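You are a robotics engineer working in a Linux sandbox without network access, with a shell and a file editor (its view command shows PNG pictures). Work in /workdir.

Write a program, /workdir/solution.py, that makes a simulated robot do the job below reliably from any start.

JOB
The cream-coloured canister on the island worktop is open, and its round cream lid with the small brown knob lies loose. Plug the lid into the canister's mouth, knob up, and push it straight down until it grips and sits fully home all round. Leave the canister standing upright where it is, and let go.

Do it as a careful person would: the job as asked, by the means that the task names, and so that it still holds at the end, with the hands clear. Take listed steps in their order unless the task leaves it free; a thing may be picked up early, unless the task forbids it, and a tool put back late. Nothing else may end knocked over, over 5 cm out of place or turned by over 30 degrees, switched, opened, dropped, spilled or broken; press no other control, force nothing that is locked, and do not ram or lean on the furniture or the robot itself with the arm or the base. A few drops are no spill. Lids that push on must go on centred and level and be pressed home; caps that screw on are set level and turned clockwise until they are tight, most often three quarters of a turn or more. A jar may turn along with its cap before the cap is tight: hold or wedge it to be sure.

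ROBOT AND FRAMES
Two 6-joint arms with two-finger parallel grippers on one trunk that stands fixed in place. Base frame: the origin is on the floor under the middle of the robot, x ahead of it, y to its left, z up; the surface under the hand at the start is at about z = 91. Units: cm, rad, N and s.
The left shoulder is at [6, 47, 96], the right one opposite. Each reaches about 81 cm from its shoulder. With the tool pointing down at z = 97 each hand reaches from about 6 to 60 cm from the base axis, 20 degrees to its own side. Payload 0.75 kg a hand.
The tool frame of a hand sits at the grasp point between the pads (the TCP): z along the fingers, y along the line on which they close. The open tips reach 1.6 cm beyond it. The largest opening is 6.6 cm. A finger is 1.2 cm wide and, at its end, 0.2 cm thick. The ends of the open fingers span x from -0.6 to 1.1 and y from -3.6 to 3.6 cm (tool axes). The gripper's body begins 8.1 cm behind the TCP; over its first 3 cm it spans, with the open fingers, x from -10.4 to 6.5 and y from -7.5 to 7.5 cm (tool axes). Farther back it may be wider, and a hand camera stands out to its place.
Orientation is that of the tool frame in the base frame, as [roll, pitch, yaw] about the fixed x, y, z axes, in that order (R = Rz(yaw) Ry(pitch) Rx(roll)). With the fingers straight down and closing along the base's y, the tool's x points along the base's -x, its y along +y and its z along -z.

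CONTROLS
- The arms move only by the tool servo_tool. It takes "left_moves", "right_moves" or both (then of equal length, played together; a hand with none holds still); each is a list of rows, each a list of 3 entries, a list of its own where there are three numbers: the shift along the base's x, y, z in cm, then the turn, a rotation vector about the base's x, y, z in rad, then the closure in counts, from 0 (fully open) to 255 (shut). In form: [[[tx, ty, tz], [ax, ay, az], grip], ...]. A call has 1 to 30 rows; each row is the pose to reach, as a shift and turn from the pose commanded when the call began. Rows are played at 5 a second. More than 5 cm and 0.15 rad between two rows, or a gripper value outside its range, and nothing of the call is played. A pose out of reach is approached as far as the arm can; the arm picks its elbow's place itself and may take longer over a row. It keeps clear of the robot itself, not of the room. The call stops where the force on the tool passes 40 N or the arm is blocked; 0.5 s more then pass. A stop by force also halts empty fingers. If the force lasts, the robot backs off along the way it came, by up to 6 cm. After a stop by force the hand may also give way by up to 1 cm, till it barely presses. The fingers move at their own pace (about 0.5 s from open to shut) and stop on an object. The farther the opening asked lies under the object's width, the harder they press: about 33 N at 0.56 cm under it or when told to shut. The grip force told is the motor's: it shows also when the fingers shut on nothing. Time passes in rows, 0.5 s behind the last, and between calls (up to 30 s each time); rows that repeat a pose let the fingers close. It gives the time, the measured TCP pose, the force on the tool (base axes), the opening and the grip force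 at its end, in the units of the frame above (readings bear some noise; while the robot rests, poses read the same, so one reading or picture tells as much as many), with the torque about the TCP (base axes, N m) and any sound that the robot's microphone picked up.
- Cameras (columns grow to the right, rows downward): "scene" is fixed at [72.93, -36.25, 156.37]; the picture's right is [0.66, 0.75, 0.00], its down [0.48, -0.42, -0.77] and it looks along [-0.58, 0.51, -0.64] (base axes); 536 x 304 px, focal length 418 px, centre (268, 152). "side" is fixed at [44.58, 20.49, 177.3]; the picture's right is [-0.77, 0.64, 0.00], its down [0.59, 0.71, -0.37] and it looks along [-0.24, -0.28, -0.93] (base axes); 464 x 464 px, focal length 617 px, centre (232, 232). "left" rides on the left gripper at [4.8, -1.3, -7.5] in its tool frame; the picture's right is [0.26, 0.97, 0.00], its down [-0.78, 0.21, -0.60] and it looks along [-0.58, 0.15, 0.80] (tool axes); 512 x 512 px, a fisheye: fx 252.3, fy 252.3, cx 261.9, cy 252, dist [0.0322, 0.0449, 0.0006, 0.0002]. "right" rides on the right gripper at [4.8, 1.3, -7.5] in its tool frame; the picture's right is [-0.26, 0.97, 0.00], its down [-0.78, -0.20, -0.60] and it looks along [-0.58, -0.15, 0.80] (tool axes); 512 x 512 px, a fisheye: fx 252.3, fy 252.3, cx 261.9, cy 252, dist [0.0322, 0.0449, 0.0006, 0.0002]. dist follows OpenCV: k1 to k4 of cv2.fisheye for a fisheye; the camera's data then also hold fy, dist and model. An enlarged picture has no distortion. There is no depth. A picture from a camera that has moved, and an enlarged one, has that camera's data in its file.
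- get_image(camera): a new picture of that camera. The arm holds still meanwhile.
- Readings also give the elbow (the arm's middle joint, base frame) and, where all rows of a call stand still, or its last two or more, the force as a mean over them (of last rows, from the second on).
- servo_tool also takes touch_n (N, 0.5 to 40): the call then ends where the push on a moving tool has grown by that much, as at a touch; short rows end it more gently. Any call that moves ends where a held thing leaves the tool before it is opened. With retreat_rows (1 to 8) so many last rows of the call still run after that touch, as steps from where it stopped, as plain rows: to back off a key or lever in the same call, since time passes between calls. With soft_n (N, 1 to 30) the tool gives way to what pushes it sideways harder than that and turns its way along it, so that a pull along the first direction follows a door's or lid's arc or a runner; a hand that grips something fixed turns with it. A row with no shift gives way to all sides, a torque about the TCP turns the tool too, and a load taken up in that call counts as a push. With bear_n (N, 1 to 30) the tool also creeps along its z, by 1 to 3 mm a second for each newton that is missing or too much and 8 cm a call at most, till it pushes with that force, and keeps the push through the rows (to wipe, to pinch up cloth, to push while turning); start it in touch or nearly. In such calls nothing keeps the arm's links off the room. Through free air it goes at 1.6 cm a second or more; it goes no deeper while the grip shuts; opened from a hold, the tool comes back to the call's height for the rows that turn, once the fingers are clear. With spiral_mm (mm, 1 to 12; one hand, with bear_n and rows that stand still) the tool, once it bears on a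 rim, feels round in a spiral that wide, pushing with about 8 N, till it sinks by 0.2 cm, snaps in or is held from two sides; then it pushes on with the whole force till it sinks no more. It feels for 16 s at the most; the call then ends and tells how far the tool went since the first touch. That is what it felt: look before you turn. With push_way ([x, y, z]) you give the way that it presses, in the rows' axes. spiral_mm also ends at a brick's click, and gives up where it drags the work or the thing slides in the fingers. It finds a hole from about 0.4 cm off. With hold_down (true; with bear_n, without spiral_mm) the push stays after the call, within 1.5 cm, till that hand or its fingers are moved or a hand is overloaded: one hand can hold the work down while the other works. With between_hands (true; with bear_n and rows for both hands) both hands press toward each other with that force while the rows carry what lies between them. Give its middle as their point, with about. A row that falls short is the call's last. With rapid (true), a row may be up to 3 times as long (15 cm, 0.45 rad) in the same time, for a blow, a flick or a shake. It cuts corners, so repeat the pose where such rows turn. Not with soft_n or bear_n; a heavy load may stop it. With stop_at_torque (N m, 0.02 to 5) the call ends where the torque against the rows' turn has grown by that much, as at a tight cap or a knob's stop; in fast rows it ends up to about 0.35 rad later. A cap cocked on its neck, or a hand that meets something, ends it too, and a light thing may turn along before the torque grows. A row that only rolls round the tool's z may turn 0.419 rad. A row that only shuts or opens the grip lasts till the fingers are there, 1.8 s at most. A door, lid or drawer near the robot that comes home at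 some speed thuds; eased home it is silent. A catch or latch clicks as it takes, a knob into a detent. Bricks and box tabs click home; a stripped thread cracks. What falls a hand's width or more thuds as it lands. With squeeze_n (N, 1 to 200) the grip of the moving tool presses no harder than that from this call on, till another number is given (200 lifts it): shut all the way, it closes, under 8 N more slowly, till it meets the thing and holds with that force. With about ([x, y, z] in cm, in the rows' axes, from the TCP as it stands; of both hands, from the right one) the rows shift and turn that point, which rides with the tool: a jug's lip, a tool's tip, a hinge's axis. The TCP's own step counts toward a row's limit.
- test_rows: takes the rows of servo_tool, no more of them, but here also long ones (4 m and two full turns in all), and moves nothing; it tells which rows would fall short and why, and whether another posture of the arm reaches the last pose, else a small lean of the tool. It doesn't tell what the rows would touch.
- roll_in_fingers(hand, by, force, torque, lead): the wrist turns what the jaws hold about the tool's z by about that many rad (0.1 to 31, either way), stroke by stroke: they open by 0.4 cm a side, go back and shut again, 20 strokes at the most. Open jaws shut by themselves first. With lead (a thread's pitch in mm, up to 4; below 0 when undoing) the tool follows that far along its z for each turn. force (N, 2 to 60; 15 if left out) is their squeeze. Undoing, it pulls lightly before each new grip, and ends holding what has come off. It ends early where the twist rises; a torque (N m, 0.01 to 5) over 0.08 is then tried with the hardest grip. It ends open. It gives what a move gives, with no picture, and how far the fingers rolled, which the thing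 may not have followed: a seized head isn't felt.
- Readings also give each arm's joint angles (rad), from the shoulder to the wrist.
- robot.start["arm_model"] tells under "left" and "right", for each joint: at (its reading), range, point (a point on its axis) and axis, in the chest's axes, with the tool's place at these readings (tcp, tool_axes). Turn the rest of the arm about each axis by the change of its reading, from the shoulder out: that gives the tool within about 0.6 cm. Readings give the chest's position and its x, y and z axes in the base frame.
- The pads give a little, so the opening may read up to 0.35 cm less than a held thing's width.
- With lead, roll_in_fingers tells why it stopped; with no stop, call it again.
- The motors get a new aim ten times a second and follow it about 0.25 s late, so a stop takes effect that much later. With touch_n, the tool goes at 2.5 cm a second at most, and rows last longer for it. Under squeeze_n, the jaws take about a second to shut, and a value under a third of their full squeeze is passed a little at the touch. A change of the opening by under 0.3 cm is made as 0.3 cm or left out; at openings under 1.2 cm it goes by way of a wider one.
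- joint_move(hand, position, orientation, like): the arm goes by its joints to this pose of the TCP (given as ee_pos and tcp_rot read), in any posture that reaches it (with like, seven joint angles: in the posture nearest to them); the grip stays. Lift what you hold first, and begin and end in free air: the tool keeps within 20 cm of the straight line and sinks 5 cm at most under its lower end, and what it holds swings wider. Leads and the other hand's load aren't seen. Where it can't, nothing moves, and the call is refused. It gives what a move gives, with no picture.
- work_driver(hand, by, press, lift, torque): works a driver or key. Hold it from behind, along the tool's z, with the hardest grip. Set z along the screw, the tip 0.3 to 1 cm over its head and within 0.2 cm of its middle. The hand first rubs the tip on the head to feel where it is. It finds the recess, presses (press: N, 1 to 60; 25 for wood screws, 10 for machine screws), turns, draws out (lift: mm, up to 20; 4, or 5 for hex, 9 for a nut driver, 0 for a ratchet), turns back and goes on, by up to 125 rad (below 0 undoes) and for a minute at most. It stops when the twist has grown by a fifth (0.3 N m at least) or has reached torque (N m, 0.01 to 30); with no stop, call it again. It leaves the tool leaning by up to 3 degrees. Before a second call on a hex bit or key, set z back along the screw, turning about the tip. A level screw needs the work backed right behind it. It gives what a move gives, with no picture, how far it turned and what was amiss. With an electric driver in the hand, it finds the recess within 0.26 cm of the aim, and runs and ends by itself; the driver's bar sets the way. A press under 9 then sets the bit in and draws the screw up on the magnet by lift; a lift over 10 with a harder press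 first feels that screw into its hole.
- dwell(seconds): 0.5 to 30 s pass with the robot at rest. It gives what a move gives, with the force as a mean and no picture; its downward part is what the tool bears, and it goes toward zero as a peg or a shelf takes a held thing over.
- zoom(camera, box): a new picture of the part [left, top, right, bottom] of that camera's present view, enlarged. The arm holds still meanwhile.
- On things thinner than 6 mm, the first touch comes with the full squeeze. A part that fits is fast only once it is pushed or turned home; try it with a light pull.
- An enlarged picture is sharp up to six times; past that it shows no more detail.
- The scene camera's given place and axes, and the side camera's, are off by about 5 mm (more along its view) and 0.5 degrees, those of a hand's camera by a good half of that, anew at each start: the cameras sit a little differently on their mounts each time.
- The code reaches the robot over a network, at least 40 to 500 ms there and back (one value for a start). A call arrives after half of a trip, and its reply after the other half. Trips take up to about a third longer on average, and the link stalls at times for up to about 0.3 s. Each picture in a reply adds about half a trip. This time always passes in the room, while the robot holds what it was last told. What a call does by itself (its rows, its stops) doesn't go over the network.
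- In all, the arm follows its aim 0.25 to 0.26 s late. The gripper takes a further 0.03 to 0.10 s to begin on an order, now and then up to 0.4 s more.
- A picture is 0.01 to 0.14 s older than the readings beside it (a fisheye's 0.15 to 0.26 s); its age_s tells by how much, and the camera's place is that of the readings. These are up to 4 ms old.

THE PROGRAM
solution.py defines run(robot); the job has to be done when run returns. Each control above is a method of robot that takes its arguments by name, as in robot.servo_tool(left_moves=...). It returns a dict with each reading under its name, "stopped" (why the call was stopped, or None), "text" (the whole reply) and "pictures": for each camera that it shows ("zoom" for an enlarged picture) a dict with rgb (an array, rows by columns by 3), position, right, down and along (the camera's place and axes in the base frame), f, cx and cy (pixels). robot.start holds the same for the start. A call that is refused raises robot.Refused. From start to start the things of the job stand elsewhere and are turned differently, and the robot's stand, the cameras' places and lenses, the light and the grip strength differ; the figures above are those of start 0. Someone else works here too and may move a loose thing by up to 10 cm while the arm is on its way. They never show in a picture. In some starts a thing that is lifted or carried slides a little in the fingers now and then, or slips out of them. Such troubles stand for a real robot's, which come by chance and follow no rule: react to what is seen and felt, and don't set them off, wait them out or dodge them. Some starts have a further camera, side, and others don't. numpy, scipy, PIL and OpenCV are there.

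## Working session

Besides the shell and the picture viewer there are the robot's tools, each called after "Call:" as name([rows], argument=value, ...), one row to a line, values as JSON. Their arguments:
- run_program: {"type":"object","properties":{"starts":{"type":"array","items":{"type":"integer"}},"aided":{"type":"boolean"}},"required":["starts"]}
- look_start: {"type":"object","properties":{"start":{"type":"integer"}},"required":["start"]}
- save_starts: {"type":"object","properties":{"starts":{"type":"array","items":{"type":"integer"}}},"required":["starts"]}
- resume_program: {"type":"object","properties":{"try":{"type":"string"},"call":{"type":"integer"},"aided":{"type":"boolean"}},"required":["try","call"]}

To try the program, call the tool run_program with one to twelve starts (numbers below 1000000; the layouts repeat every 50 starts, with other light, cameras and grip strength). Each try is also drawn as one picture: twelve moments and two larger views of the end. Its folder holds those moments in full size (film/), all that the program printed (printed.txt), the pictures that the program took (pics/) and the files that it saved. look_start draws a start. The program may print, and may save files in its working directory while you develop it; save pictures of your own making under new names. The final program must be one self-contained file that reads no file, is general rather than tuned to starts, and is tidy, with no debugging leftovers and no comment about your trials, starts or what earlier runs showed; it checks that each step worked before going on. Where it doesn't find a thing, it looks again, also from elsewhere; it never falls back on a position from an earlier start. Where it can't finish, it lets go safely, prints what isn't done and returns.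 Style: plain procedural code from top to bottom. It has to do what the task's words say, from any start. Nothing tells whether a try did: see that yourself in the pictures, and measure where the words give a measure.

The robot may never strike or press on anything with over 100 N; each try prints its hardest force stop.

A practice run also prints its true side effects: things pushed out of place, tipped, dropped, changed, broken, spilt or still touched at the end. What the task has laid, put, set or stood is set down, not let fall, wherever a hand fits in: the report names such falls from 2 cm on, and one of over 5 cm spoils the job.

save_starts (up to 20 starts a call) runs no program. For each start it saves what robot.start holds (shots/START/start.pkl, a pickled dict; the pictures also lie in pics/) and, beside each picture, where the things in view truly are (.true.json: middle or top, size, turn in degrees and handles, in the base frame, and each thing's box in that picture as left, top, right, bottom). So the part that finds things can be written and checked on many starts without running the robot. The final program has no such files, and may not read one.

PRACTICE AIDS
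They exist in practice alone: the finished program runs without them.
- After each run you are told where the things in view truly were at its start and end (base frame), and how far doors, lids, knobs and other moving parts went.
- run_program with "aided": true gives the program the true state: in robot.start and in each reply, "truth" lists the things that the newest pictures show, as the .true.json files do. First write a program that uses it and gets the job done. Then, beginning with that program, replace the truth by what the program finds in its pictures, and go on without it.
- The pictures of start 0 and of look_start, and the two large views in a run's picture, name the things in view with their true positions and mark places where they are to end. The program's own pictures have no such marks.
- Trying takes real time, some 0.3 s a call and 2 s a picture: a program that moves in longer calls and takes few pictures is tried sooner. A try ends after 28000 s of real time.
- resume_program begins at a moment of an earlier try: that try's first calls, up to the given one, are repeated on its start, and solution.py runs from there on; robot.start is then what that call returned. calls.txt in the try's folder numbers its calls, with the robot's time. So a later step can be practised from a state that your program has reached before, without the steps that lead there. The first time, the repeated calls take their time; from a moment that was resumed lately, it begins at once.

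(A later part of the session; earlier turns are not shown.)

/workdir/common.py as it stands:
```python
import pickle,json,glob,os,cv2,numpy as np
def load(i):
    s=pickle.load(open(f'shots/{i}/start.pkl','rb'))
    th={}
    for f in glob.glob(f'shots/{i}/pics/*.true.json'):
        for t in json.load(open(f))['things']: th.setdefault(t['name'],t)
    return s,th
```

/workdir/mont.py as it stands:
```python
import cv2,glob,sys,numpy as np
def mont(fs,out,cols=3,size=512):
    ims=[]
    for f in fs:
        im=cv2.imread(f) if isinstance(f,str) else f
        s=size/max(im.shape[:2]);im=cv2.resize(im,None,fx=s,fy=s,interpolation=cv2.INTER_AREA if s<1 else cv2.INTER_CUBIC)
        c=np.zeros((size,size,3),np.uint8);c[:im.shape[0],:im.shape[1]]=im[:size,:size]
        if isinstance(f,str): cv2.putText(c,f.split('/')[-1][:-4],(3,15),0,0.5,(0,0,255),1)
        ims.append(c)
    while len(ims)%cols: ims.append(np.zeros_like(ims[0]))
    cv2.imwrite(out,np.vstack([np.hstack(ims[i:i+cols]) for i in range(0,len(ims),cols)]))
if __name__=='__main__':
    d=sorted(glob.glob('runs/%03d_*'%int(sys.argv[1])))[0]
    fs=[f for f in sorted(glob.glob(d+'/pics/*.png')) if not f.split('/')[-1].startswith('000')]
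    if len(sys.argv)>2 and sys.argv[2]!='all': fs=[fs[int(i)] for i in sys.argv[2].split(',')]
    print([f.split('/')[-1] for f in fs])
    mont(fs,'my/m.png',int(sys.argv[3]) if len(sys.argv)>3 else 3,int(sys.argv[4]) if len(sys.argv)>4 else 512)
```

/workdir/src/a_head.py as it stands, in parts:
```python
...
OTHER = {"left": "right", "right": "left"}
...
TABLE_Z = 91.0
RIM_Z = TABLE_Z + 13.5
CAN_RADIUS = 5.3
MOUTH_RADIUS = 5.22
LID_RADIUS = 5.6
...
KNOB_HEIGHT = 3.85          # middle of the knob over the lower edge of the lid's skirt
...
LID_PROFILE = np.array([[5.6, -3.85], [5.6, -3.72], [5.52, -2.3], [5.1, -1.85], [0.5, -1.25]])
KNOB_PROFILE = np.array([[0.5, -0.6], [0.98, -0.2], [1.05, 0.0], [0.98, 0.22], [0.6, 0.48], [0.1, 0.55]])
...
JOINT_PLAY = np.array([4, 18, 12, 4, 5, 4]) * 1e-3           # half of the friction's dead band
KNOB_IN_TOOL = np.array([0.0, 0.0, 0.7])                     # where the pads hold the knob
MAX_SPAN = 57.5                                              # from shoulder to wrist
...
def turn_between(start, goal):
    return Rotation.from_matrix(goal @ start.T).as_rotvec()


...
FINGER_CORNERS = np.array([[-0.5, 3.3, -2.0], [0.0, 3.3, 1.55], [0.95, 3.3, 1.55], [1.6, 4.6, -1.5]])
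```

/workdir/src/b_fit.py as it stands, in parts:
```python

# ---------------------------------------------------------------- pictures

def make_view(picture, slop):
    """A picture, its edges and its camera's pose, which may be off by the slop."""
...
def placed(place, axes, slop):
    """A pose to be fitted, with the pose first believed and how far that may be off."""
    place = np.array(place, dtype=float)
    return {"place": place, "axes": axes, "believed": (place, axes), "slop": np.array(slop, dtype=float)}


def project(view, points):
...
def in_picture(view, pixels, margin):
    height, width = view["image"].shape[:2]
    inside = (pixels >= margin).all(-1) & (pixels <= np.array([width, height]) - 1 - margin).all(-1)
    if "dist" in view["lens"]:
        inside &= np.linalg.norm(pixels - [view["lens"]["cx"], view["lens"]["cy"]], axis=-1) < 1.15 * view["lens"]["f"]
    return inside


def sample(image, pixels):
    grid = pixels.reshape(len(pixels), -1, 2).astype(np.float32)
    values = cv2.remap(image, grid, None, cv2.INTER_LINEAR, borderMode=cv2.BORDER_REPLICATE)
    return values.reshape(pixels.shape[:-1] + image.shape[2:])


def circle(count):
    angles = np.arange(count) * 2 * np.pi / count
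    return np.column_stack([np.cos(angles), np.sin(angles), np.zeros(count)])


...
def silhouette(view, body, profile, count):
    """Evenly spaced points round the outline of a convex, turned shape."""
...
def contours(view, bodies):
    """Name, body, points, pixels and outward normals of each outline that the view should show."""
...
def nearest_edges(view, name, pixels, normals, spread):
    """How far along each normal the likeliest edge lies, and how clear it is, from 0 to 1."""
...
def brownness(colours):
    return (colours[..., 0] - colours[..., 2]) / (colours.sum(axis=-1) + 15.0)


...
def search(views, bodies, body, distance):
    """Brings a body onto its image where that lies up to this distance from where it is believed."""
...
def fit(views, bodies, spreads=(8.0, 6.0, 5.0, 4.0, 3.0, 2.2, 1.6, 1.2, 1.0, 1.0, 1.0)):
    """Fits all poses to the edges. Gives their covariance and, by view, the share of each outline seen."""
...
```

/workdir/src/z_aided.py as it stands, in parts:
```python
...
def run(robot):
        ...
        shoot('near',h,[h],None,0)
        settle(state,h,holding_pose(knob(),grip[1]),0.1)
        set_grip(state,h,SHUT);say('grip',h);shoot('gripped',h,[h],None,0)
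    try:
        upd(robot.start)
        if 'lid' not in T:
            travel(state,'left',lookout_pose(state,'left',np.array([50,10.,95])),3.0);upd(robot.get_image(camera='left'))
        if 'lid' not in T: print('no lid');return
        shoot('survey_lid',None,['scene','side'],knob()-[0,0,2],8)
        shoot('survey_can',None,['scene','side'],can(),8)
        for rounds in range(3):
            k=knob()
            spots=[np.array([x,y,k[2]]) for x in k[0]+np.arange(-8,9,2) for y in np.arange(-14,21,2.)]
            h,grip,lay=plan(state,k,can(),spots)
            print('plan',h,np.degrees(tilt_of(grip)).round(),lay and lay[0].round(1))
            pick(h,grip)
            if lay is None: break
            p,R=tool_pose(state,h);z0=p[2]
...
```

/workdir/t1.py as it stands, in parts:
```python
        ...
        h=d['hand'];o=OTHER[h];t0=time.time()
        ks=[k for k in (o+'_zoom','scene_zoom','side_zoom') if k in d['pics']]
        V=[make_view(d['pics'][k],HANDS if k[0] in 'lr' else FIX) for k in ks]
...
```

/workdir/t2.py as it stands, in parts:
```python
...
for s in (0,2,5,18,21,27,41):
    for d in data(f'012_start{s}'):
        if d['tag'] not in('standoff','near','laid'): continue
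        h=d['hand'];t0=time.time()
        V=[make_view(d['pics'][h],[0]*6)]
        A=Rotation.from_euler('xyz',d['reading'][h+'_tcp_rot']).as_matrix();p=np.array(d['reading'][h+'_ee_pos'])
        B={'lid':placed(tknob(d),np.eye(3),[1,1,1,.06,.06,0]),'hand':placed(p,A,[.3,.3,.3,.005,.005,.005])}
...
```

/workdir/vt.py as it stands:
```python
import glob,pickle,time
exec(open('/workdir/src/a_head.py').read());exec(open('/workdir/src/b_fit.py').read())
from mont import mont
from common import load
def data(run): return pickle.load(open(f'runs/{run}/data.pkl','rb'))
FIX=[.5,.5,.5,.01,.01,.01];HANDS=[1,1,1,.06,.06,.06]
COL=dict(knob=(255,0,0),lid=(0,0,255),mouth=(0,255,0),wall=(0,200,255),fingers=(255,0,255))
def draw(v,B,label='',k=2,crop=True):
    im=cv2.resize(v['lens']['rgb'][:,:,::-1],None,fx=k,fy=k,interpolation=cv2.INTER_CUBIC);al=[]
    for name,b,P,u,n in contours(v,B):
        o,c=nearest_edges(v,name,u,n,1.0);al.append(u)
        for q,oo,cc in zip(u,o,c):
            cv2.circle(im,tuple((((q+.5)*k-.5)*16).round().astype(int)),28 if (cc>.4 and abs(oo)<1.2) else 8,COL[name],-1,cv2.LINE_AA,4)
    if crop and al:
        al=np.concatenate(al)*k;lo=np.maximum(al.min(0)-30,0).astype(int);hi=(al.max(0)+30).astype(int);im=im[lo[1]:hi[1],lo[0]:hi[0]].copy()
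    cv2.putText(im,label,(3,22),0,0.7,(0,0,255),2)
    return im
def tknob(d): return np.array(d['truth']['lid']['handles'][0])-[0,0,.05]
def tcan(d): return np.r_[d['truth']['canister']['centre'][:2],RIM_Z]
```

View /workdir/my/m.png

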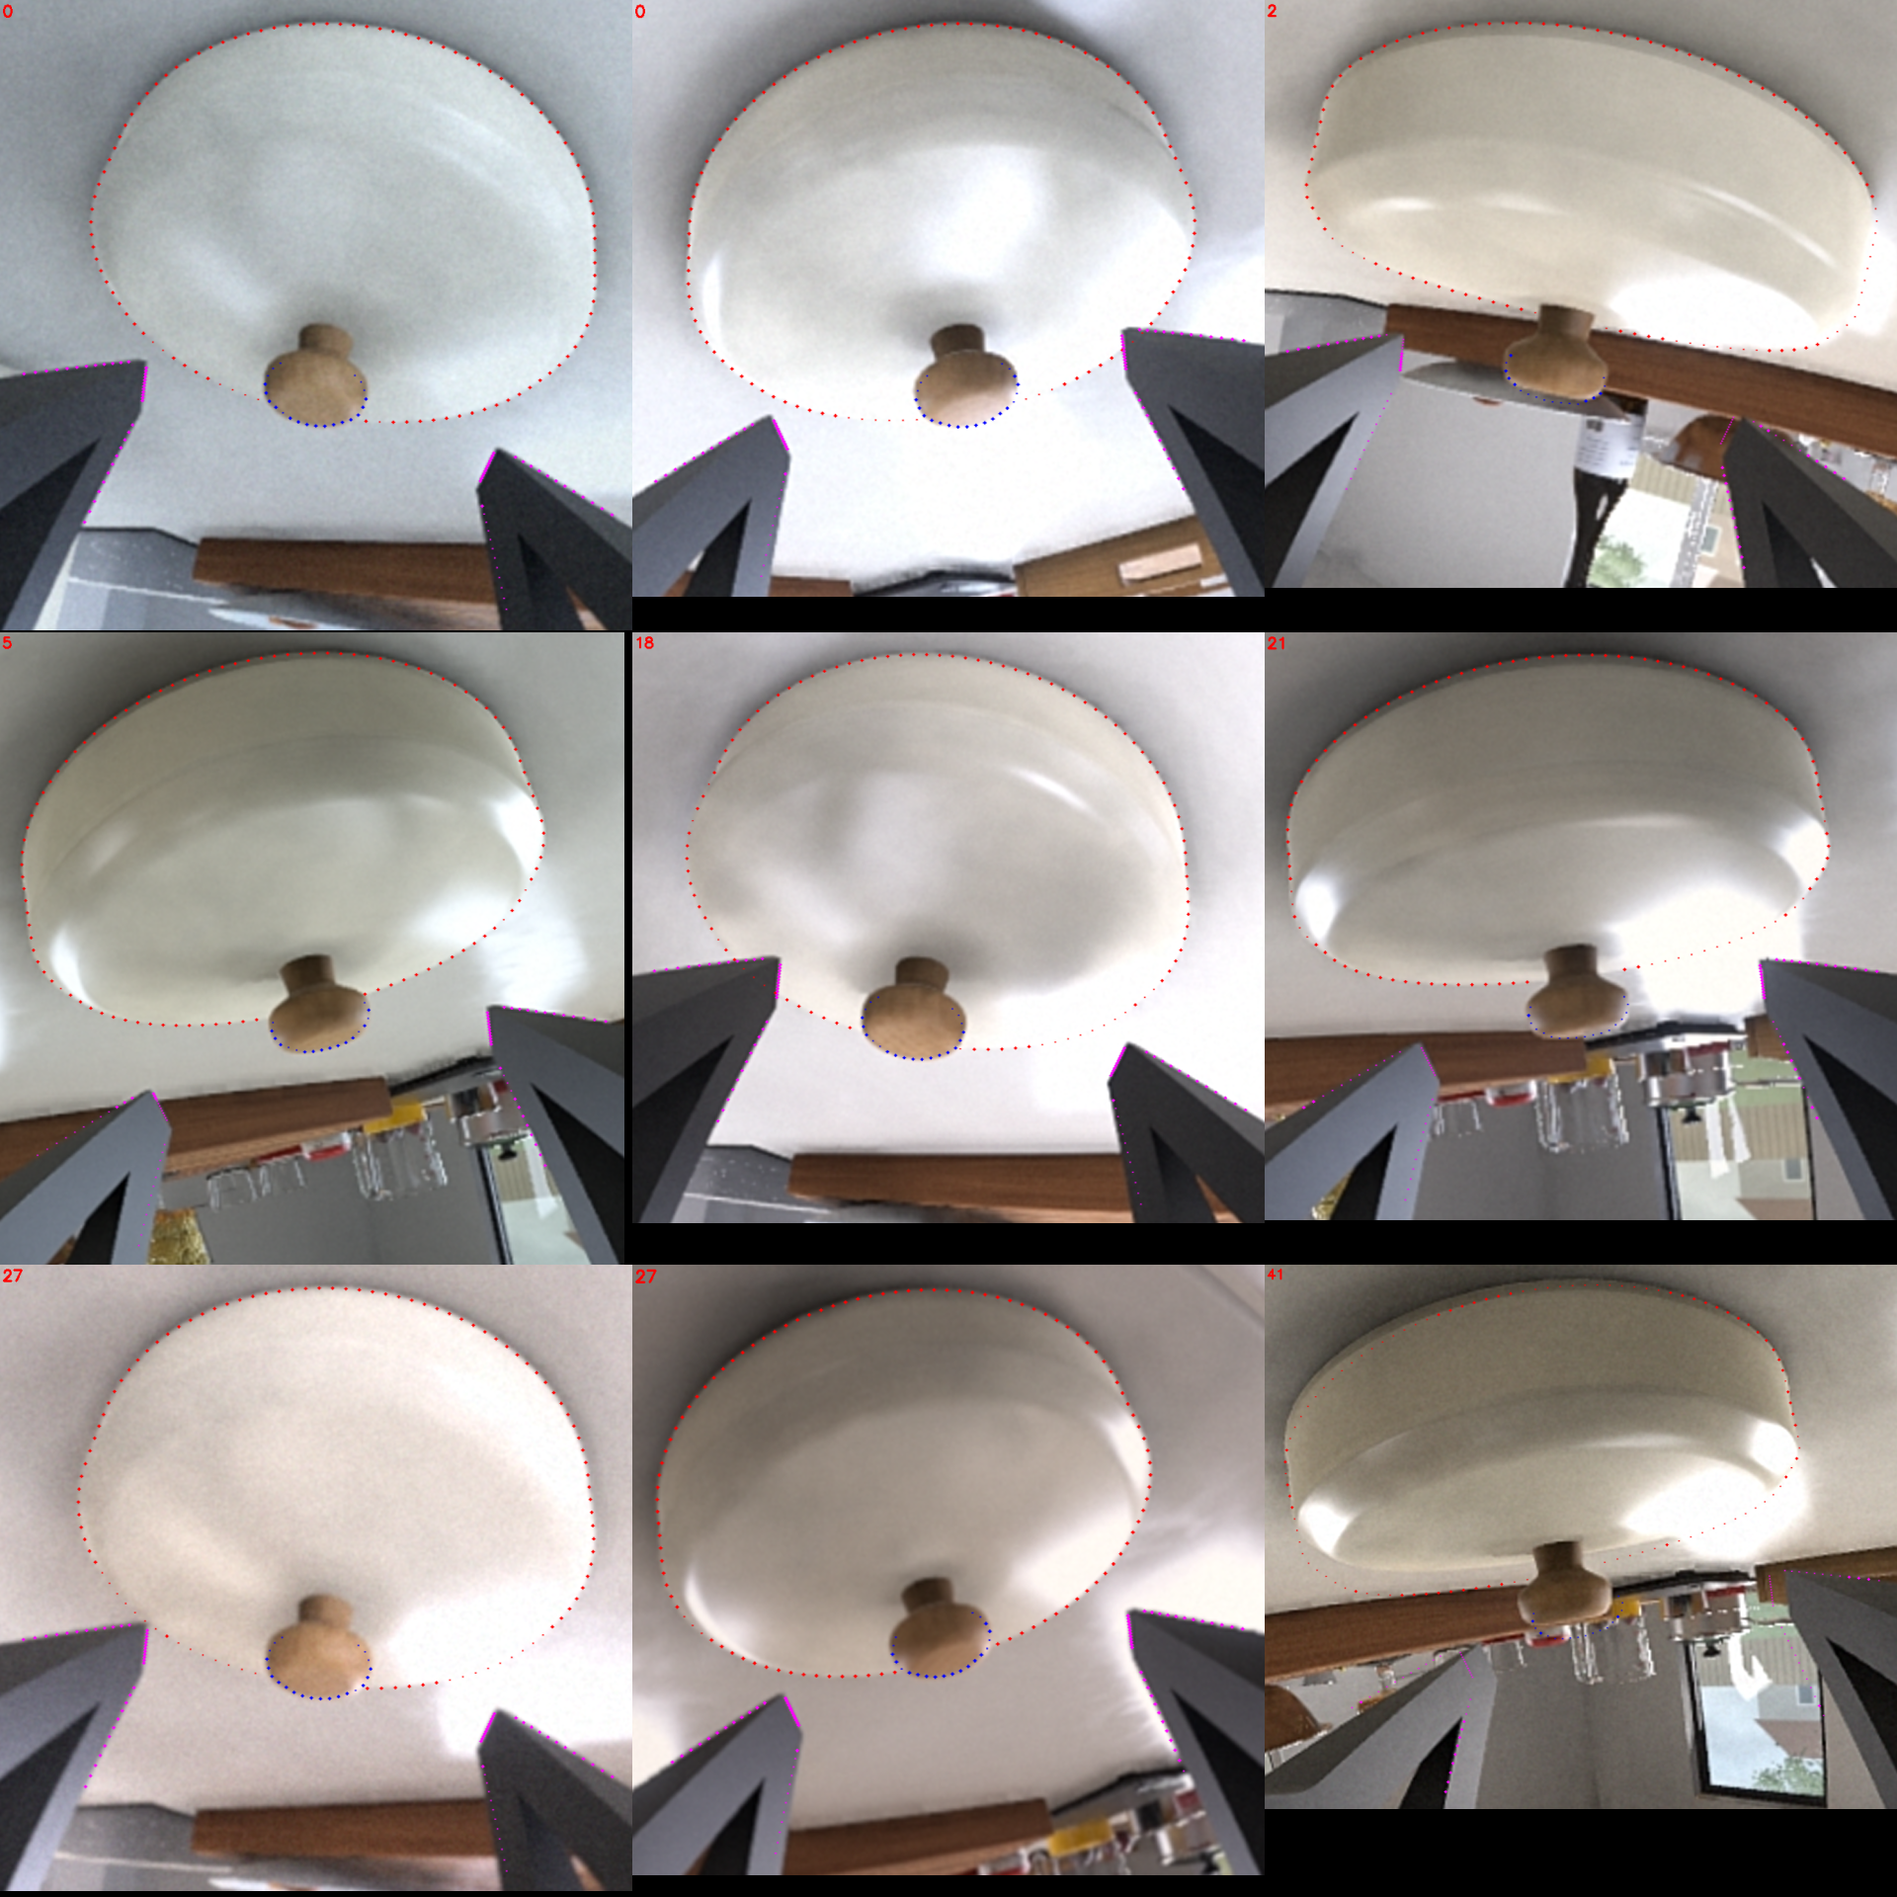

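```bash
cd /workdir; cat > calib.py <<'E'
import vt
from vt import *
def schur(records,get,put,prior,iters=6,refit=(2,1.5,1.2,1,1)):
    x=get().copy();x0=x.copy()
    for it in range(iters):
        H=np.diag(prior**-2.);g=-(x-x0)/prior**2;tot=0;n=0;ss=0
        for V,B in records:
            put(x);fit(V,B,refit)
            poses=list(B.values())+V;slop=np.concatenate([p['slop'] for p in poses])+1e-5
            drift=np.concatenate([np.r_[p['place']-p['believed'][0],turn_between(p['believed'][1],p['axes'])] for p in poses])
            Jp=[];Js=[];W=[];O=[]
            for i,v in enumerate(V):
                put(x);base=contours(v,B);dense=[]
                for j in range(-1,len(x)):
                    y=x.copy()
                    if j>=0:y[j]+=.02
                    put(y);dense.append(loops(v,B))
                put(x);cnt={}
                for name,b,P,u,nn in base:
                    k=cnt[name]=cnt.get(name,-1)+1
                    o,c=nearest_edges(v,name,u,nn,1.3);w=c/(1+(o/1.0)**2)**2
                    def dist(L):
                        L=L[name][k].astype(np.float32);return np.array([cv2.pointPolygonTest(L,q,True) for q in u.tolist()])
                    d0=dist(dense[0]);Js.append(np.column_stack([(dist(L)-d0)/.02 for L in dense[1:]]))
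                    r=np.column_stack([np.sum((project(v,P+s)-project(v,P-s))*nn,1) for s in .01*np.eye(3)])/.02
                    R=np.zeros((len(P),len(poses),6));R[:,list(B).index(b)]=np.c_[r,np.cross(P-B[b]['place'],r)];R[:,len(B)+i]=-np.c_[r,np.cross(P-v['place'],r)]
                    Jp.append(R.reshape(len(P),-1));W.append(w);O.append(o)
            Jp,Js,W,O=map(np.concatenate,(Jp,Js,W,O))
            A=Jp.T@(Jp*W[:,None])+np.diag(slop**-2.);Bm=Jp.T@(Js*W[:,None]);a=Jp.T@(W*O)-drift/slop**2
            H+=Js.T@(Js*W[:,None])-Bm.T@np.linalg.solve(A,Bm);g+=Js.T@(W*O)-Bm.T@np.linalg.solve(A,a)
            tot+=W.sum();n+=len(W);ss+=(W*O*O).sum()
        x=x+np.linalg.solve(H,g);put(x)
        print(it,'support %.3f rms %.3f'%(tot/n,np.sqrt(ss/tot)),x.round(2))
    print('sd',np.sqrt(np.diag(np.linalg.inv(H))).round(3))
def loops(v,B):
    L={}
    if 'lid' in B:
        L['knob']=[project(v,silhouette(v,B['lid'],vt.KNOB_PROFILE,200))];L['lid']=[project(v,silhouette(v,B['lid'],vt.LID_PROFILE,400))]
    if 'can' in B:
        L['mouth']=[project(v,silhouette(v,B['can'],np.array([[vt.MOUTH_RADIUS,0]]),300))]
        L['wall']=[project(v,silhouette(v,B['can'],np.array([[vt.CAN_RADIUS,0],[vt.CAN_RADIUS,TABLE_Z-RIM_Z]]),400))]
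    if 'hand' in B:
        L['fingers']=[]
        for side in(-1,1):
            c=B['hand']['place']+(vt.FINGER_CORNERS*[1,side,1])@B['hand']['axes'].T
            L['fingers'].append(project(v,np.column_stack([np.interp(np.linspace(0,3,61),np.arange(4),q) for q in c.T])))
    return L
E
cat > t3.py <<'E'
from calib import *
vt.FINGER_CORNERS[:]=[[-0.6,3.3,-2.0],[-0.05,3.3,1.55],[0.9,3.4,1.55],[1.6,4.6,-1.5]]
R=[]
for i in range(0,50):
    s,_=load(i)
    for h in OTHER:
        V=[make_view(s['pictures'][h],[0]*6)]
        A=Rotation.from_euler('xyz',s[h+'_tcp_rot']).as_matrix();p=np.array(s[h+'_ee_pos'])
        B={'hand':placed(p,A,[.3,.3,.3,.005,.005,.005])}
        search(V,B,'hand',.7);C,seen=fit(V,B)
        if seen[0]['fingers']>.4: V[0]['slope']=None;R.append((V,B))
print(len(R))
def put(x): vt.FINGER_CORNERS[:]=x.reshape(4,3)
schur(R,lambda:vt.FINGER_CORNERS.ravel(),put,np.array([1,.3,.001, .5,.2,.1, .5,.2,.1, 1,1,.001]),7,(3,2,1.5,1))
off=np.array([B['hand']['believed'][1].T@(B['hand']['place']-B['hand']['believed'][0]) for V,B in R]);print(off.mean(0),off.std(0))
print(np.sort([fit(V,B,(1,))[1][0]['fingers'] for V,B in R]).round(2))
mont([draw(V[0],B,'',4) for V,B in R[:6]],'my/m.png',2,900)
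E
python3 t3.py
```

```text
99
0 support 0.643 rms 0.417 [-1.1   3.52 -2.   -0.01  3.25  1.46  0.96  3.3   1.55  1.55  4.71 -1.5 ]
1 support 0.923 rms 0.140 [-1.21  3.57 -2.   -0.02  3.26  1.47  0.96  3.29  1.54  1.54  4.7  -1.5 ]
2 support 0.939 rms 0.105 [-1.23  3.58 -2.   -0.02  3.26  1.47  0.97  3.29  1.53  1.54  4.7  -1.5 ]
3 support 0.939 rms 0.104 [-1.23  3.58 -2.   -0.02  3.26  1.47  0.97  3.29  1.53  1.54  4.69 -1.5 ]
4 support 0.939 rms 0.104 [-1.23  3.58 -2.   -0.02  3.26  1.47  0.97  3.29  1.53  1.54  4.7  -1.5 ]
5 support 0.939 rms 0.104 [-1.23  3.58 -2.   -0.02  3.26  1.47  0.97  3.29  1.53  1.54  4.7  -1.5 ]
6 support 0.939 rms 0.104 [-1.23  3.58 -2.   -0.02  3.26  1.47  0.97  3.29  1.53  1.54  4.7  -1.5 ]
sd [0.069 0.033 0.001 0.049 0.026 0.066 0.043 0.026 0.067 0.039 0.079 0.001]
[ 0.00052199 -0.05240068 -0.00841086] [0.24277905 0.18849844 0.2632072 ]
[0.64 0.67 0.68 0.77 0.77 0.78 0.81 0.81 0.85 0.89 0.91 0.93 0.93 0.94
 0.94 0.95 0.95 0.96 0.96 0.96 0.96 0.96 0.96 0.97 0.97 0.97 0.97 0.97
 0.97 0.97 0.98 0.98 0.98 0.98 0.98 0.98 0.98 0.98 0.98 0.98 0.98 0.98
 0.98 0.98 0.98 0.98 0.99 0.99 0.99 0.99 0.99 0.99 0.99 0.99 0.99 0.99
 0.99 0.99 0.99 0.99 0.99 0.99 0.99 0.99 0.99 0.99 0.99 0.99 0.99 0.99
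 0.99 0.99 0.99 0.99 0.99 0.99 0.99 0.99 0.99 0.99 0.99 0.99 0.99 0.99
 0.99 0.99 0.99 0.99 0.99 0.99 0.99 0.99 0.99 0.99 0.99 0.99 0.99 0.99
 0.99]
```

```bash
cd /workdir; sed -i 's/^FINGER_CORNERS.*/FINGER_CORNERS = np.array([[-1.23, 3.58, -2.0], [-0.02, 3.26, 1.47], [0.97, 3.29, 1.53], [1.54, 4.7, -1.5]])/' src/a_head.py
cat > t4.py <<'E'
from calib import *
R=[];rng=np.random.default_rng(0)
for s in (0,2,5,18,21,27,34,41):
    for d in data(f'012_start{s}'):
        h=d['hand']
        if d['tag'] in('standoff','near','laid'):
            V=[make_view(d['pics'][h],[0]*6)]
            B={'lid':placed(tknob(d),np.eye(3),[1,1,1,.06,.06,0])}
            search(V,B,'lid',1.5);C,seen=fit(V,B)
            if seen[0]['lid']>.6:R.append((V,B))
        elif d['tag']=='survey_lid':
            V=[make_view(p,FIX) for p in d['pics'].values()]
            B={'lid':placed(tknob(d),np.eye(3),[.03,.03,.03,0,0,0])}
            search(V,B,'lid',1.5);C,seen=fit(V,B)
            V=[v for v,x in zip(V,seen) if x['lid']>.5]
            if V:R.append((V,B))
        elif d['tag']=='survey_can':
            V=[make_view(p,FIX) for p in d['pics'].values()]
            B={'can':placed(tcan(d),np.eye(3),[.03,.03,0,0,0,0])}
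            search(V,B,'can',1.5);C,seen=fit(V,B)
            V=[v for v,x in zip(V,seen) if x['mouth']>.5]
            if V:R.append((V,B))
        elif d['tag'] in('high','low','final'):
            ks=[k for k in (OTHER[h]+'_zoom','scene_zoom','side_zoom') if k in d['pics']]
            V=[make_view(d['pics'][k],HANDS if k[0] in 'lr' else FIX) for k in ks]
            fin=d['tag']=='final'
            B={'can':placed(tcan(d),np.eye(3),[.03,.03,0,0,0,0]),'lid':placed(np.r_[tcan(d)[:2],106.95] if fin else tknob(d),np.eye(3),[.03,.03,.001,.003,.003,0] if fin else [.05,.05,.05,.05,.05,0])}
            search(V,B,'lid',3);C,seen=fit(V,B)
            print(s,d['tag'],[[int(100*x[k]) for k in('knob','lid','mouth','wall')] for x in seen])
            V=[v for v,x in zip(V,seen) if x['lid']>.6 and x['wall']>.6]
            if V:R.append((V,B))
for V,B in R:
    for v in V:v['slope']=None
print(len(R))
vt.LID_PROFILE=np.array([[5.6,-3.85],[5.6,-3.72],[5.52,-2.3],[5.35,-2.05],[5.0,-1.8],[3.0,-1.47],[0.5,-1.25]])
def get(): return np.r_[vt.LID_PROFILE.ravel(),vt.KNOB_PROFILE.ravel(),vt.MOUTH_RADIUS,vt.CAN_RADIUS]
def put(x):
    vt.LID_PROFILE=x[:14].reshape(-1,2);vt.KNOB_PROFILE=x[14:26].reshape(-1,2);vt.MOUTH_RADIUS,vt.CAN_RADIUS=x[26:]
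pr=np.r_[.1,.02,.03,.05,[.1]*6,.01,.1,.01,.1,[.05]*12,.1,.005]
schur(R,get,put,pr,6)
print(vt.LID_PROFILE.round(2).tolist(),vt.KNOB_PROFILE.round(2).tolist(),vt.MOUTH_RADIUS,vt.CAN_RADIUS)
E
time python3 t4.py
```

```text
0 high [[36, 93, 98, 81], [33, 82, 98, 93], [47, 78, 98, 92]]
0 low [[29, 82, 96, 80], [28, 76, 98, 96], [63, 78, 73, 97]]
0 final [[75, 59, 0, 80], [49, 80, 0, 90], [61, 87, 0, 92]]
2 high [[16, 78, 85, 79], [61, 85, 98, 98], [49, 51, 26, 25]]
2 low [[4, 69, 92, 79], [51, 82, 98, 98], [54, 42, 0, 22]]
2 final [[67, 55, 0, 68], [54, 74, 0, 97], [56, 48, 0, 36]]
5 high [[10, 72, 92, 90], [62, 92, 99, 91], [96, 69, 0, 0]]
5 low [[11, 89, 98, 91], [55, 90, 99, 99], [95, 71, 0, 0]]
5 final [[40, 55, 0, 86], [61, 87, 0, 80], [97, 86, 0, 0]]
21 high [[27, 87, 98, 81], [91, 76, 99, 99], [33, 50, 23, 45]]
21 low [[40, 76, 99, 84], [64, 66, 0, 99], [35, 49, 10, 53]]
21 final [[34, 64, 0, 81], [65, 67, 0, 99], [59, 71, 0, 51]]
27 high [[23, 87, 72, 67], [56, 84, 99, 86], [55, 72, 97, 87]]
27 low [[8, 85, 90, 69], [66, 82, 99, 96], [45, 66, 98, 91]]
27 final [[28, 51, 0, 66], [97, 58, 0, 99], [63, 78, 0, 85]]
41 high [[0, 91, 96, 91], [47, 71, 98, 90], [38, 71, 99, 77]]
41 low [[20, 81, 98, 87], [44, 68, 98, 90], [51, 67, 99, 83]]
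41 final [[17, 78, 0, 89], [48, 64, 0, 96], [53, 63, 0, 86]]
53
0 support 0.694 rms 0.310 [ 5.53 -3.84  5.62 -3.77  5.5  -2.27  5.36 -2.05  4.97 -1.75  3.   -1.42
  0.5  -1.25  0.5  -0.6   0.97 -0.26  1.06  0.01  1.    0.26  0.62  0.52
  0.1   0.56  5.2   5.3 ]
1 support 0.680 rms 0.327 [ 5.55 -3.82  5.57 -3.76  5.51 -2.29  5.38 -2.06  4.96 -1.72  3.   -1.38
  0.5  -1.25  0.5  -0.6   0.98 -0.27  1.07 -0.01  1.    0.29  0.64  0.54
  0.1   0.55  5.19  5.3 ]
2 support 0.745 rms 0.267 [ 5.54 -3.82  5.56 -3.72  5.51 -2.28  5.39 -2.06  4.96 -1.71  3.   -1.37
  0.5  -1.25  0.5  -0.6   1.01 -0.25  1.07 -0.03  1.01  0.29  0.66  0.55
  0.1   0.53  5.19  5.3 ]
3 support 0.769 rms 0.241 [ 5.52 -3.84  5.55 -3.71  5.51 -2.28  5.4  -2.07  4.96 -1.71  3.   -1.37
  0.5  -1.25  0.5  -0.6   1.02 -0.24  1.07 -0.04  1.02  0.29  0.68  0.54
  0.1   0.55  5.19  5.3 ]
4 support 0.776 rms 0.233 [ 5.51 -3.85  5.55 -3.69  5.51 -2.28  5.41 -2.08  4.96 -1.71  3.   -1.38
  0.5  -1.25  0.5  -0.6   1.02 -0.24  1.07 -0.04  1.02  0.29  0.69  0.54
  0.1   0.53  5.2   5.3 ]
5 support 0.779 rms 0.228 [ 5.51 -3.85  5.55 -3.67  5.51 -2.28  5.41 -2.09  4.96 -1.71  3.   -1.39
  0.5  -1.25  0.5  -0.6   1.03 -0.23  1.07 -0.04  1.02  0.29  0.69  0.54
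  0.1   0.55  5.19  5.3 ]
sd [0.004 0.01  0.003 0.017 0.004 0.013 0.009 0.016 0.019 0.015 0.01  0.032
 0.01  0.1   0.05  0.05  0.006 0.013 0.002 0.019 0.005 0.013 0.025 0.015
 0.05  0.05  0.003 0.003]
[[5.51, -3.85], [5.55, -3.67], [5.51, -2.28], [5.41, -2.09], [4.96, -1.71], [3.0, -1.39], [0.5, -1.25]] [[0.5, -0.6], [1.03, -0.23], [1.07, -0.04], [1.02, 0.29], [0.69, 0.54], [0.1, 0.55]] 5.19492751848227 5.304740168042389
real	0m54.071s
user	0m53.090s
sys	0m0.471s
```

```bash
cd /workdir; python3 - <<'E'
import re
s=open('src/a_head.py').read()
s=re.sub(r"LID_PROFILE = .*","LID_PROFILE = np.array([[5.51, -3.85], [5.55, -3.67], [5.51, -2.28], [5.41, -2.09], [4.96, -1.71], [3.0, -1.39],\n                        [0.5, -1.25]])",s)
s=re.sub(r"KNOB_PROFILE = .*","KNOB_PROFILE = np.array([[0.5, -0.6], [1.03, -0.23], [1.07, -0.04], [1.02, 0.29], [0.69, 0.54], [0.1, 0.56]])",s)
s=s.replace("MOUTH_RADIUS = 5.22","MOUTH_RADIUS = 5.2").replace("np.array([0.0, 0.0, 0.7])    ","np.array([0.4, 0.0, 0.8])    ")
s+='''CELL = 0.35
MAP = np.dstack(np.meshgrid(np.arange(10.0, 90.0, CELL), np.arange(-60.0, 55.0, CELL), indexing="ij"))
'''
open('src/a_head.py','w').write(s)
E
cat > src/b_find.py <<'E'


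# ---------------------------------------------------------------- finding the things on maps seen from above

def map_of(view, height):
    """The colours that the view shows on a level plane, and where it shows that plane at all."""
    pixels = project(view, np.dstack([MAP, np.full(MAP.shape[:2], height)]))
    return sample(view["image"], pixels), in_picture(view, pixels, 0)


def ring(values, radius, count=24):
    """For each cell of a map, the values on a circle round it."""
    steps = np.rint(radius * circle(count)[:, :2] / CELL).astype(int)
    return np.stack([np.roll(values, -step, axis=(0, 1)) for step in steps])


def peaks(score, least, height):
    rows, columns = np.nonzero((score == ndimage.maximum_filter(score, int(6.0 / CELL))) & (score > least))
    return [(score[cell], np.r_[MAP[cell], height]) for cell in zip(rows, columns)]


def mouth_guesses(view):
    """Dark discs of the mouth's size at the height of the rim, each with a score."""
    colours, shown = map_of(view, RIM_Z)
    light = np.where(shown, np.log(colours.mean(axis=2) + 12.0), np.nan)
    contrast = np.nan_to_num(np.clip(ring(light, MOUTH_RADIUS + 0.7) - ring(light, MOUTH_RADIUS - 0.7), -0.8, 0.8))
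    return peaks(ndimage.gaussian_filter(contrast.mean(axis=0), 0.8), 0.25, RIM_Z)


def knob_guesses(view, height):
    """Brown spots of the knob's size on a light, plain ground, each with a score."""
    colours, shown = map_of(view, height)
    brown, light = brownness(colours), colours.mean(axis=2)
    core = ring(brown, 0.45, 6).min(axis=0)
    around = np.percentile(np.r_[ring(brown, 2.0, 12), ring(brown, 3.2, 12)], 80, axis=0)
    lighter = np.percentile(ring(light, 2.6), 35, axis=0) / (ndimage.uniform_filter(light, 3) + 1.0)
    score = np.clip(core - around, 0.0, 0.2) * np.clip(lighter - 0.6, 0.0, 0.6) * shown
    return peaks(ndimage.gaussian_filter(score, 0.8), 0.015, height)
E
sed -i "s#^exec(open('/workdir/src/a_head.py').read());exec(open('/workdir/src/b_fit.py').read())#for _f in ('a_head','b_fit','b_find'): exec(open(f'/workdir/src/{_f}.py').read())#" vt.py
cat > t5.py <<'E'
from vt import *
for i in range(50):
    s,T=load(i);out=f'{i:2d} '
    can=np.array(T['canister']['centre'][:2]);lid=np.array(T['lid']['centre'][:2]) if 'lid' in T else None
    for c in ('scene','side','left','right'):
        if c not in s['pictures']: out+='| -'.ljust(36);continue
        v=make_view(s['pictures'][c],FIX);o='| '
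        for G,t,k in((mouth_guesses(v),can,100),(knob_guesses(v,TABLE_Z+KNOB_HEIGHT),lid,1000)):
            G.sort(key=lambda g:-g[0])
            good=[g for g in G if t is not None and np.linalg.norm(g[1][:2]-t)<(2 if c[0]=='s' else 4)];bad=[g for g in G if not any(g is x for x in good)]
            o+=('%d(%.1f)'%(good[0][0]*k,np.linalg.norm(good[0][1][:2]-t)) if good else '--')+'/'+(('%d'%(bad[0][0]*k)+'x%d'%len(bad)) if bad else '')+' '
        out+=o.ljust(36)
    print(' '.join(out.split()))
E
time python3 t5.py
```

```text
0 | 76(0.3)/31x4 53(0.5)/48x2 | 68(0.2)/34x3 66(0.5)/28x1 | --/37x10 60(0.5)/105x9 | 42(1.5)/36x10 56(1.9)/90x9
1 | 77(0.2)/36x3 54(0.3)/16x1 | 64(0.4)/32x2 54(0.5)/91x5 | 27(1.5)/35x10 60(0.7)/106x7 | --/35x5 --/
2 | 42(0.5)/30x3 63(0.7)/ | 42(0.3)/34x3 64(0.1)/ | --/35x10 74(1.5)/23x1 | 71(1.3)/35x10 --/86x6
3 | 54(0.4)/33x1 68(0.7)/ | 54(0.5)/33x7 54(0.5)/116x4 | --/37x11 71(2.3)/104x8 | 76(2.0)/41x13 --/93x7
4 | 75(1.6)/35x1 --/56x1 | 72(0.5)/36x10 --/110x20 | --/37x4 --/84x9 | 37(1.0)/38x8 --/89x2
5 | 57(1.1)/42x3 59(1.1)/15x1 | 28(0.6)/29x1 53(1.2)/ | --/38x4 --/ | 72(1.5)/40x10 --/61x4
6 | 68(0.3)/39x2 59(0.5)/ | 44(0.4)/25x2 62(0.3)/115x3 | 34(3.4)/33x7 65(3.9)/98x8 | 38(0.4)/36x12 --/45x6
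7 | 75(0.8)/35x5 49(1.2)/106x18 | 66(0.1)/37x8 64(0.4)/103x8 | --/37x9 63(1.9)/106x4 | 63(2.0)/37x8 --/85x10
8 | 42(0.9)/33x2 66(0.5)/ | 55(0.5)/38x5 17(0.8)/110x10 | 27(0.7)/37x8 67(0.4)/110x5 | 50(0.7)/36x9 57(1.8)/115x8
9 | 76(1.6)/35x4 54(1.4)/69x3 | 41(0.4)/31x4 65(0.0)/31x2 | 33(1.8)/36x10 58(2.5)/103x8 | 59(0.7)/42x13 --/106x8
10 | 77(0.4)/35x3 61(0.4)/66x2 | 28(0.9)/27x3 61(0.4)/104x9 | --/36x12 67(3.3)/107x6 | 54(1.9)/36x8 16(2.4)/110x8
11 | 52(1.0)/42x2 56(1.4)/69x4 | 66(0.6)/37x6 59(1.0)/110x6 | --/36x7 --/ | 45(0.8)/35x9 --/84x3
12 | 76(0.9)/40x2 66(1.0)/ | 49(0.1)/32x5 64(0.4)/109x10 | --/36x9 61(1.4)/101x4 | 37(3.8)/34x10 --/113x6
13 | 61(0.4)/43x3 42(0.2)/104x2 | 61(0.3)/34x2 56(0.5)/96x6 | --/36x9 56(3.7)/16x1 | 53(0.9)/35x10 --/78x4
14 | 69(0.8)/34x2 64(1.0)/ | 47(0.9)/39x6 61(0.8)/77x3 | --/37x12 59(0.5)/35x2 | 60(1.0)/36x11 --/101x4
15 | 74(0.5)/43x11 52(0.5)/115x23 | 47(1.1)/ 63(0.6)/22x4 | --/36x7 62(1.1)/65x2 | 59(0.5)/45x8 --/103x5
16 | 73(0.3)/35x2 59(0.6)/77x5 | 75(1.3)/39x2 64(1.2)/24x2 | --/38x7 --/22x1 | 68(0.9)/36x9 --/99x7
17 | 63(0.5)/44x10 43(0.8)/115x15 | 33(0.6)/25x1 62(0.6)/ | --/35x10 --/ | 71(1.6)/35x11 --/102x5
18 | 66(1.0)/34x4 59(0.9)/ | 49(0.5)/36x1 65(0.2)/ | --/35x9 54(1.6)/18x2 | --/37x13 --/104x6
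19 | 71(0.2)/30x2 55(0.6)/31x1 | 72(0.9)/37x6 48(1.0)/114x10 | --/35x6 56(2.2)/87x3 | 50(1.4)/35x8 56(3.1)/102x5
20 | 68(0.8)/42x12 --/118x11 | 34(0.7)/35x6 --/114x14 | --/51x5 --/42x2 | --/36x3 --/16x1
21 | 59(0.5)/38x5 54(0.4)/103x10 | 62(0.6)/38x10 49(0.4)/107x15 | 33(3.9)/35x10 58(1.1)/21x2 | 65(2.4)/34x11 --/104x5
22 | 65(0.3)/31x3 53(0.3)/56x11 | 71(0.4)/46x12 --/111x13 | 30(0.6)/37x7 65(0.6)/110x8 | 36(0.6)/40x9 74(0.3)/102x9
23 | 44(1.3)/33x4 55(0.6)/ | 55(1.1)/33x13 --/109x10 | 31(0.4)/36x10 64(1.3)/113x7 | 49(0.5)/39x11 --/112x6
24 | 72(0.8)/43x3 56(0.7)/30x1 | 74(0.1)/44x10 63(0.3)/97x9 | --/46x7 --/86x6 | 51(3.9)/35x8 --/45x5
25 | 74(0.7)/32x3 53(0.6)/ | 69(0.4)/36x8 47(0.4)/114x14 | 29(1.1)/34x6 64(1.6)/48x3 | --/34x2 --/34x1
26 | 77(0.5)/34x4 58(0.5)/106x9 | 44(0.9)/44x6 57(0.8)/ | --/37x5 65(1.7)/70x5 | 41(2.6)/39x14 --/111x6
27 | 72(1.1)/34x2 51(0.5)/ | 68(0.8)/33x7 55(0.7)/108x10 | --/37x7 51(0.9)/103x7 | 72(0.4)/36x9 --/106x5
28 | 58(0.4)/30x5 62(0.7)/20x1 | 54(0.5)/37x5 66(0.8)/ | 28(3.0)/36x9 71(1.5)/109x6 | 54(0.7)/41x13 --/112x7
29 | 66(1.6)/42x5 49(1.3)/112x6 | 59(0.2)/42x12 56(0.2)/116x3 | --/38x11 57(0.8)/ | --/35x2 --/33x2
30 | 36(0.0)/38x4 56(0.4)/114x11 | - | --/35x12 60(1.4)/21x2 | 53(1.3)/37x11 --/111x5
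31 | 41(0.2)/36x3 46(0.1)/ | 54(0.5)/41x14 53(1.0)/115x14 | --/35x8 58(2.3)/117x4 | --/26x3 --/40x1
32 | 47(0.4)/36x7 45(0.5)/116x11 | 49(0.7)/43x6 51(0.7)/111x11 | 28(2.8)/40x9 62(1.1)/108x6 | --/35x3 --/
33 | 73(1.1)/40x4 58(0.7)/115x10 | 40(0.2)/33x9 54(0.3)/117x14 | --/37x10 71(1.3)/105x6 | 71(2.3)/36x9 --/75x5
34 | 59(1.1)/46x5 --/47x3 | 54(0.6)/32x4 --/103x8 | --/35x8 --/49x2 | --/34x1 --/31x3
35 | 63(0.3)/40x9 48(0.9)/115x11 | 54(0.2)/29x3 55(0.5)/52x2 | --/42x7 --/77x2 | 71(0.7)/36x9 --/102x6
36 | 54(0.3)/34x12 --/116x15 | 73(0.4)/35x12 --/109x13 | --/41x8 --/32x3 | 44(1.1)/36x6 --/74x5
37 | 78(0.6)/30x3 60(0.0)/ | 47(0.2)/35x5 52(0.5)/111x8 | 27(3.0)/36x10 67(1.1)/105x5 | --/36x4 --/
38 | 77(1.4)/38x4 57(1.7)/38x3 | 51(0.9)/36x8 50(0.7)/111x9 | --/36x8 50(0.6)/25x2 | --/33x2 --/23x1
39 | 53(0.2)/33x12 47(0.9)/113x12 | 65(0.4)/39x10 58(0.2)/116x16 | --/35x11 65(1.5)/103x8 | --/35x2 --/
40 | 76(0.6)/34x5 --/93x5 | 50(1.2)/34x6 --/101x11 | --/35x7 --/50x1 | --/34x2 --/27x1
41 | 76(0.8)/31x3 55(1.1)/ | 74(1.0)/35x4 65(0.8)/108x5 | --/36x7 --/25x1 | 37(3.4)/35x8 --/113x3
42 | 77(0.2)/36x1 64(0.1)/ | 68(0.7)/35x10 20(1.3)/107x12 | --/36x8 65(2.4)/109x6 | 44(1.1)/37x11 --/105x6
43 | 75(0.8)/39x2 63(0.9)/ | 65(1.2)/42x9 34(1.1)/109x10 | 31(1.1)/35x8 54(0.8)/113x8 | 36(0.4)/41x16 --/106x5
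44 | 57(0.4)/36x2 57(0.4)/ | 60(0.4)/38x7 58(0.2)/46x5 | --/35x8 51(0.4)/ | 31(1.1)/37x10 --/21x1
45 | 72(0.9)/37x6 47(1.1)/94x2 | 68(0.7)/27x2 56(0.6)/111x7 | --/36x9 46(1.8)/113x4 | 56(1.1)/36x6 --/98x4
46 | 78(1.1)/38x7 47(1.1)/104x10 | 61(0.7)/32x5 51(0.6)/105x8 | 31(2.9)/35x8 55(1.3)/31x1 | --/36x3 --/31x3
47 | 48(1.4)/34x2 64(0.6)/ | 78(0.8)/39x7 65(0.9)/85x3 | --/37x7 --/20x1 | 70(2.5)/34x12 --/108x6
48 | 45(0.7)/33x5 48(0.9)/18x1 | 64(1.0)/32x5 61(1.4)/115x5 | --/44x6 --/85x3 | 69(2.6)/44x11 --/
49 | 76(0.4)/40x3 --/55x4 | 31(0.8)/31x2 --/114x9 | --/43x7 --/32x2 | --/33x2 --/
real	0m25.732s
user	0m24.065s
sys	0m1.551s
```

```bash
cd /workdir; cat > t6.py <<'E'
from vt import *
F=[]
for i in range(50):
    s,T=load(i)
    if 'lid' not in T: continue
    lid=np.array(T['lid']['centre'][:2])
    for c in s['pictures']:
        v=make_view(s['pictures'][c],FIX);colours,shown=map_of(v,94.85);brown,light=brownness(colours),colours.mean(2)
        for sc,p in knob_guesses(v,94.85):
            if sc<.03: continue
            cell=np.rint((p[:2]-MAP[0,0])/CELL).astype(int)
            def at(m,r,n): st=np.rint(r*circle(n)[:,:2]/CELL).astype(int)+cell;return m[st[:,0]%m.shape[0],st[:,1]%m.shape[1]]
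            core=at(brown,.45,6).min();ar=np.r_[at(brown,2,12),at(brown,3,16),at(brown,4,20)];li=np.r_[at(light,2,12),at(light,3,16),at(light,4,20)]
            F.append([np.linalg.norm(p[:2]-lid)<(2 if c[0]=='s' else 4),core-np.median(ar),np.percentile(ar,90)-np.median(ar),np.mean(np.abs(ar-np.median(ar))),np.median(li)/at(light,.45,6).mean(),np.percentile(li,75)/np.percentile(li,25)])
F=np.array(F);np.set_printoptions(precision=3,suppress=True)
for k in(1,0): print(k,(F[:,0]==k).sum());print(np.percentile(F[F[:,0]==k,1:],[0,2,10,50,90,98,100],axis=0))
E
python3 t6.py
```

```text
1 122
[[0.101 0.002 0.001 1.226 1.002]
 [0.109 0.002 0.002 1.309 1.004]
 [0.118 0.003 0.003 1.357 1.034]
 [0.136 0.008 0.006 1.423 1.085]
 [0.148 0.019 0.013 1.553 1.158]
 [0.155 0.024 0.016 1.681 1.189]
 [0.169 0.038 0.019 1.766 2.023]]
0 670
[[0.075 0.008 0.007 0.92  1.015]
 [0.092 0.026 0.016 1.165 1.034]
 [0.12  0.05  0.023 1.3   1.072]
 [0.2   0.13  0.037 1.561 1.251]
 [0.295 0.239 0.069 2.116 2.323]
 [0.343 0.277 0.112 3.204 3.941]
 [0.442 0.33  0.155 5.696 6.129]]
```

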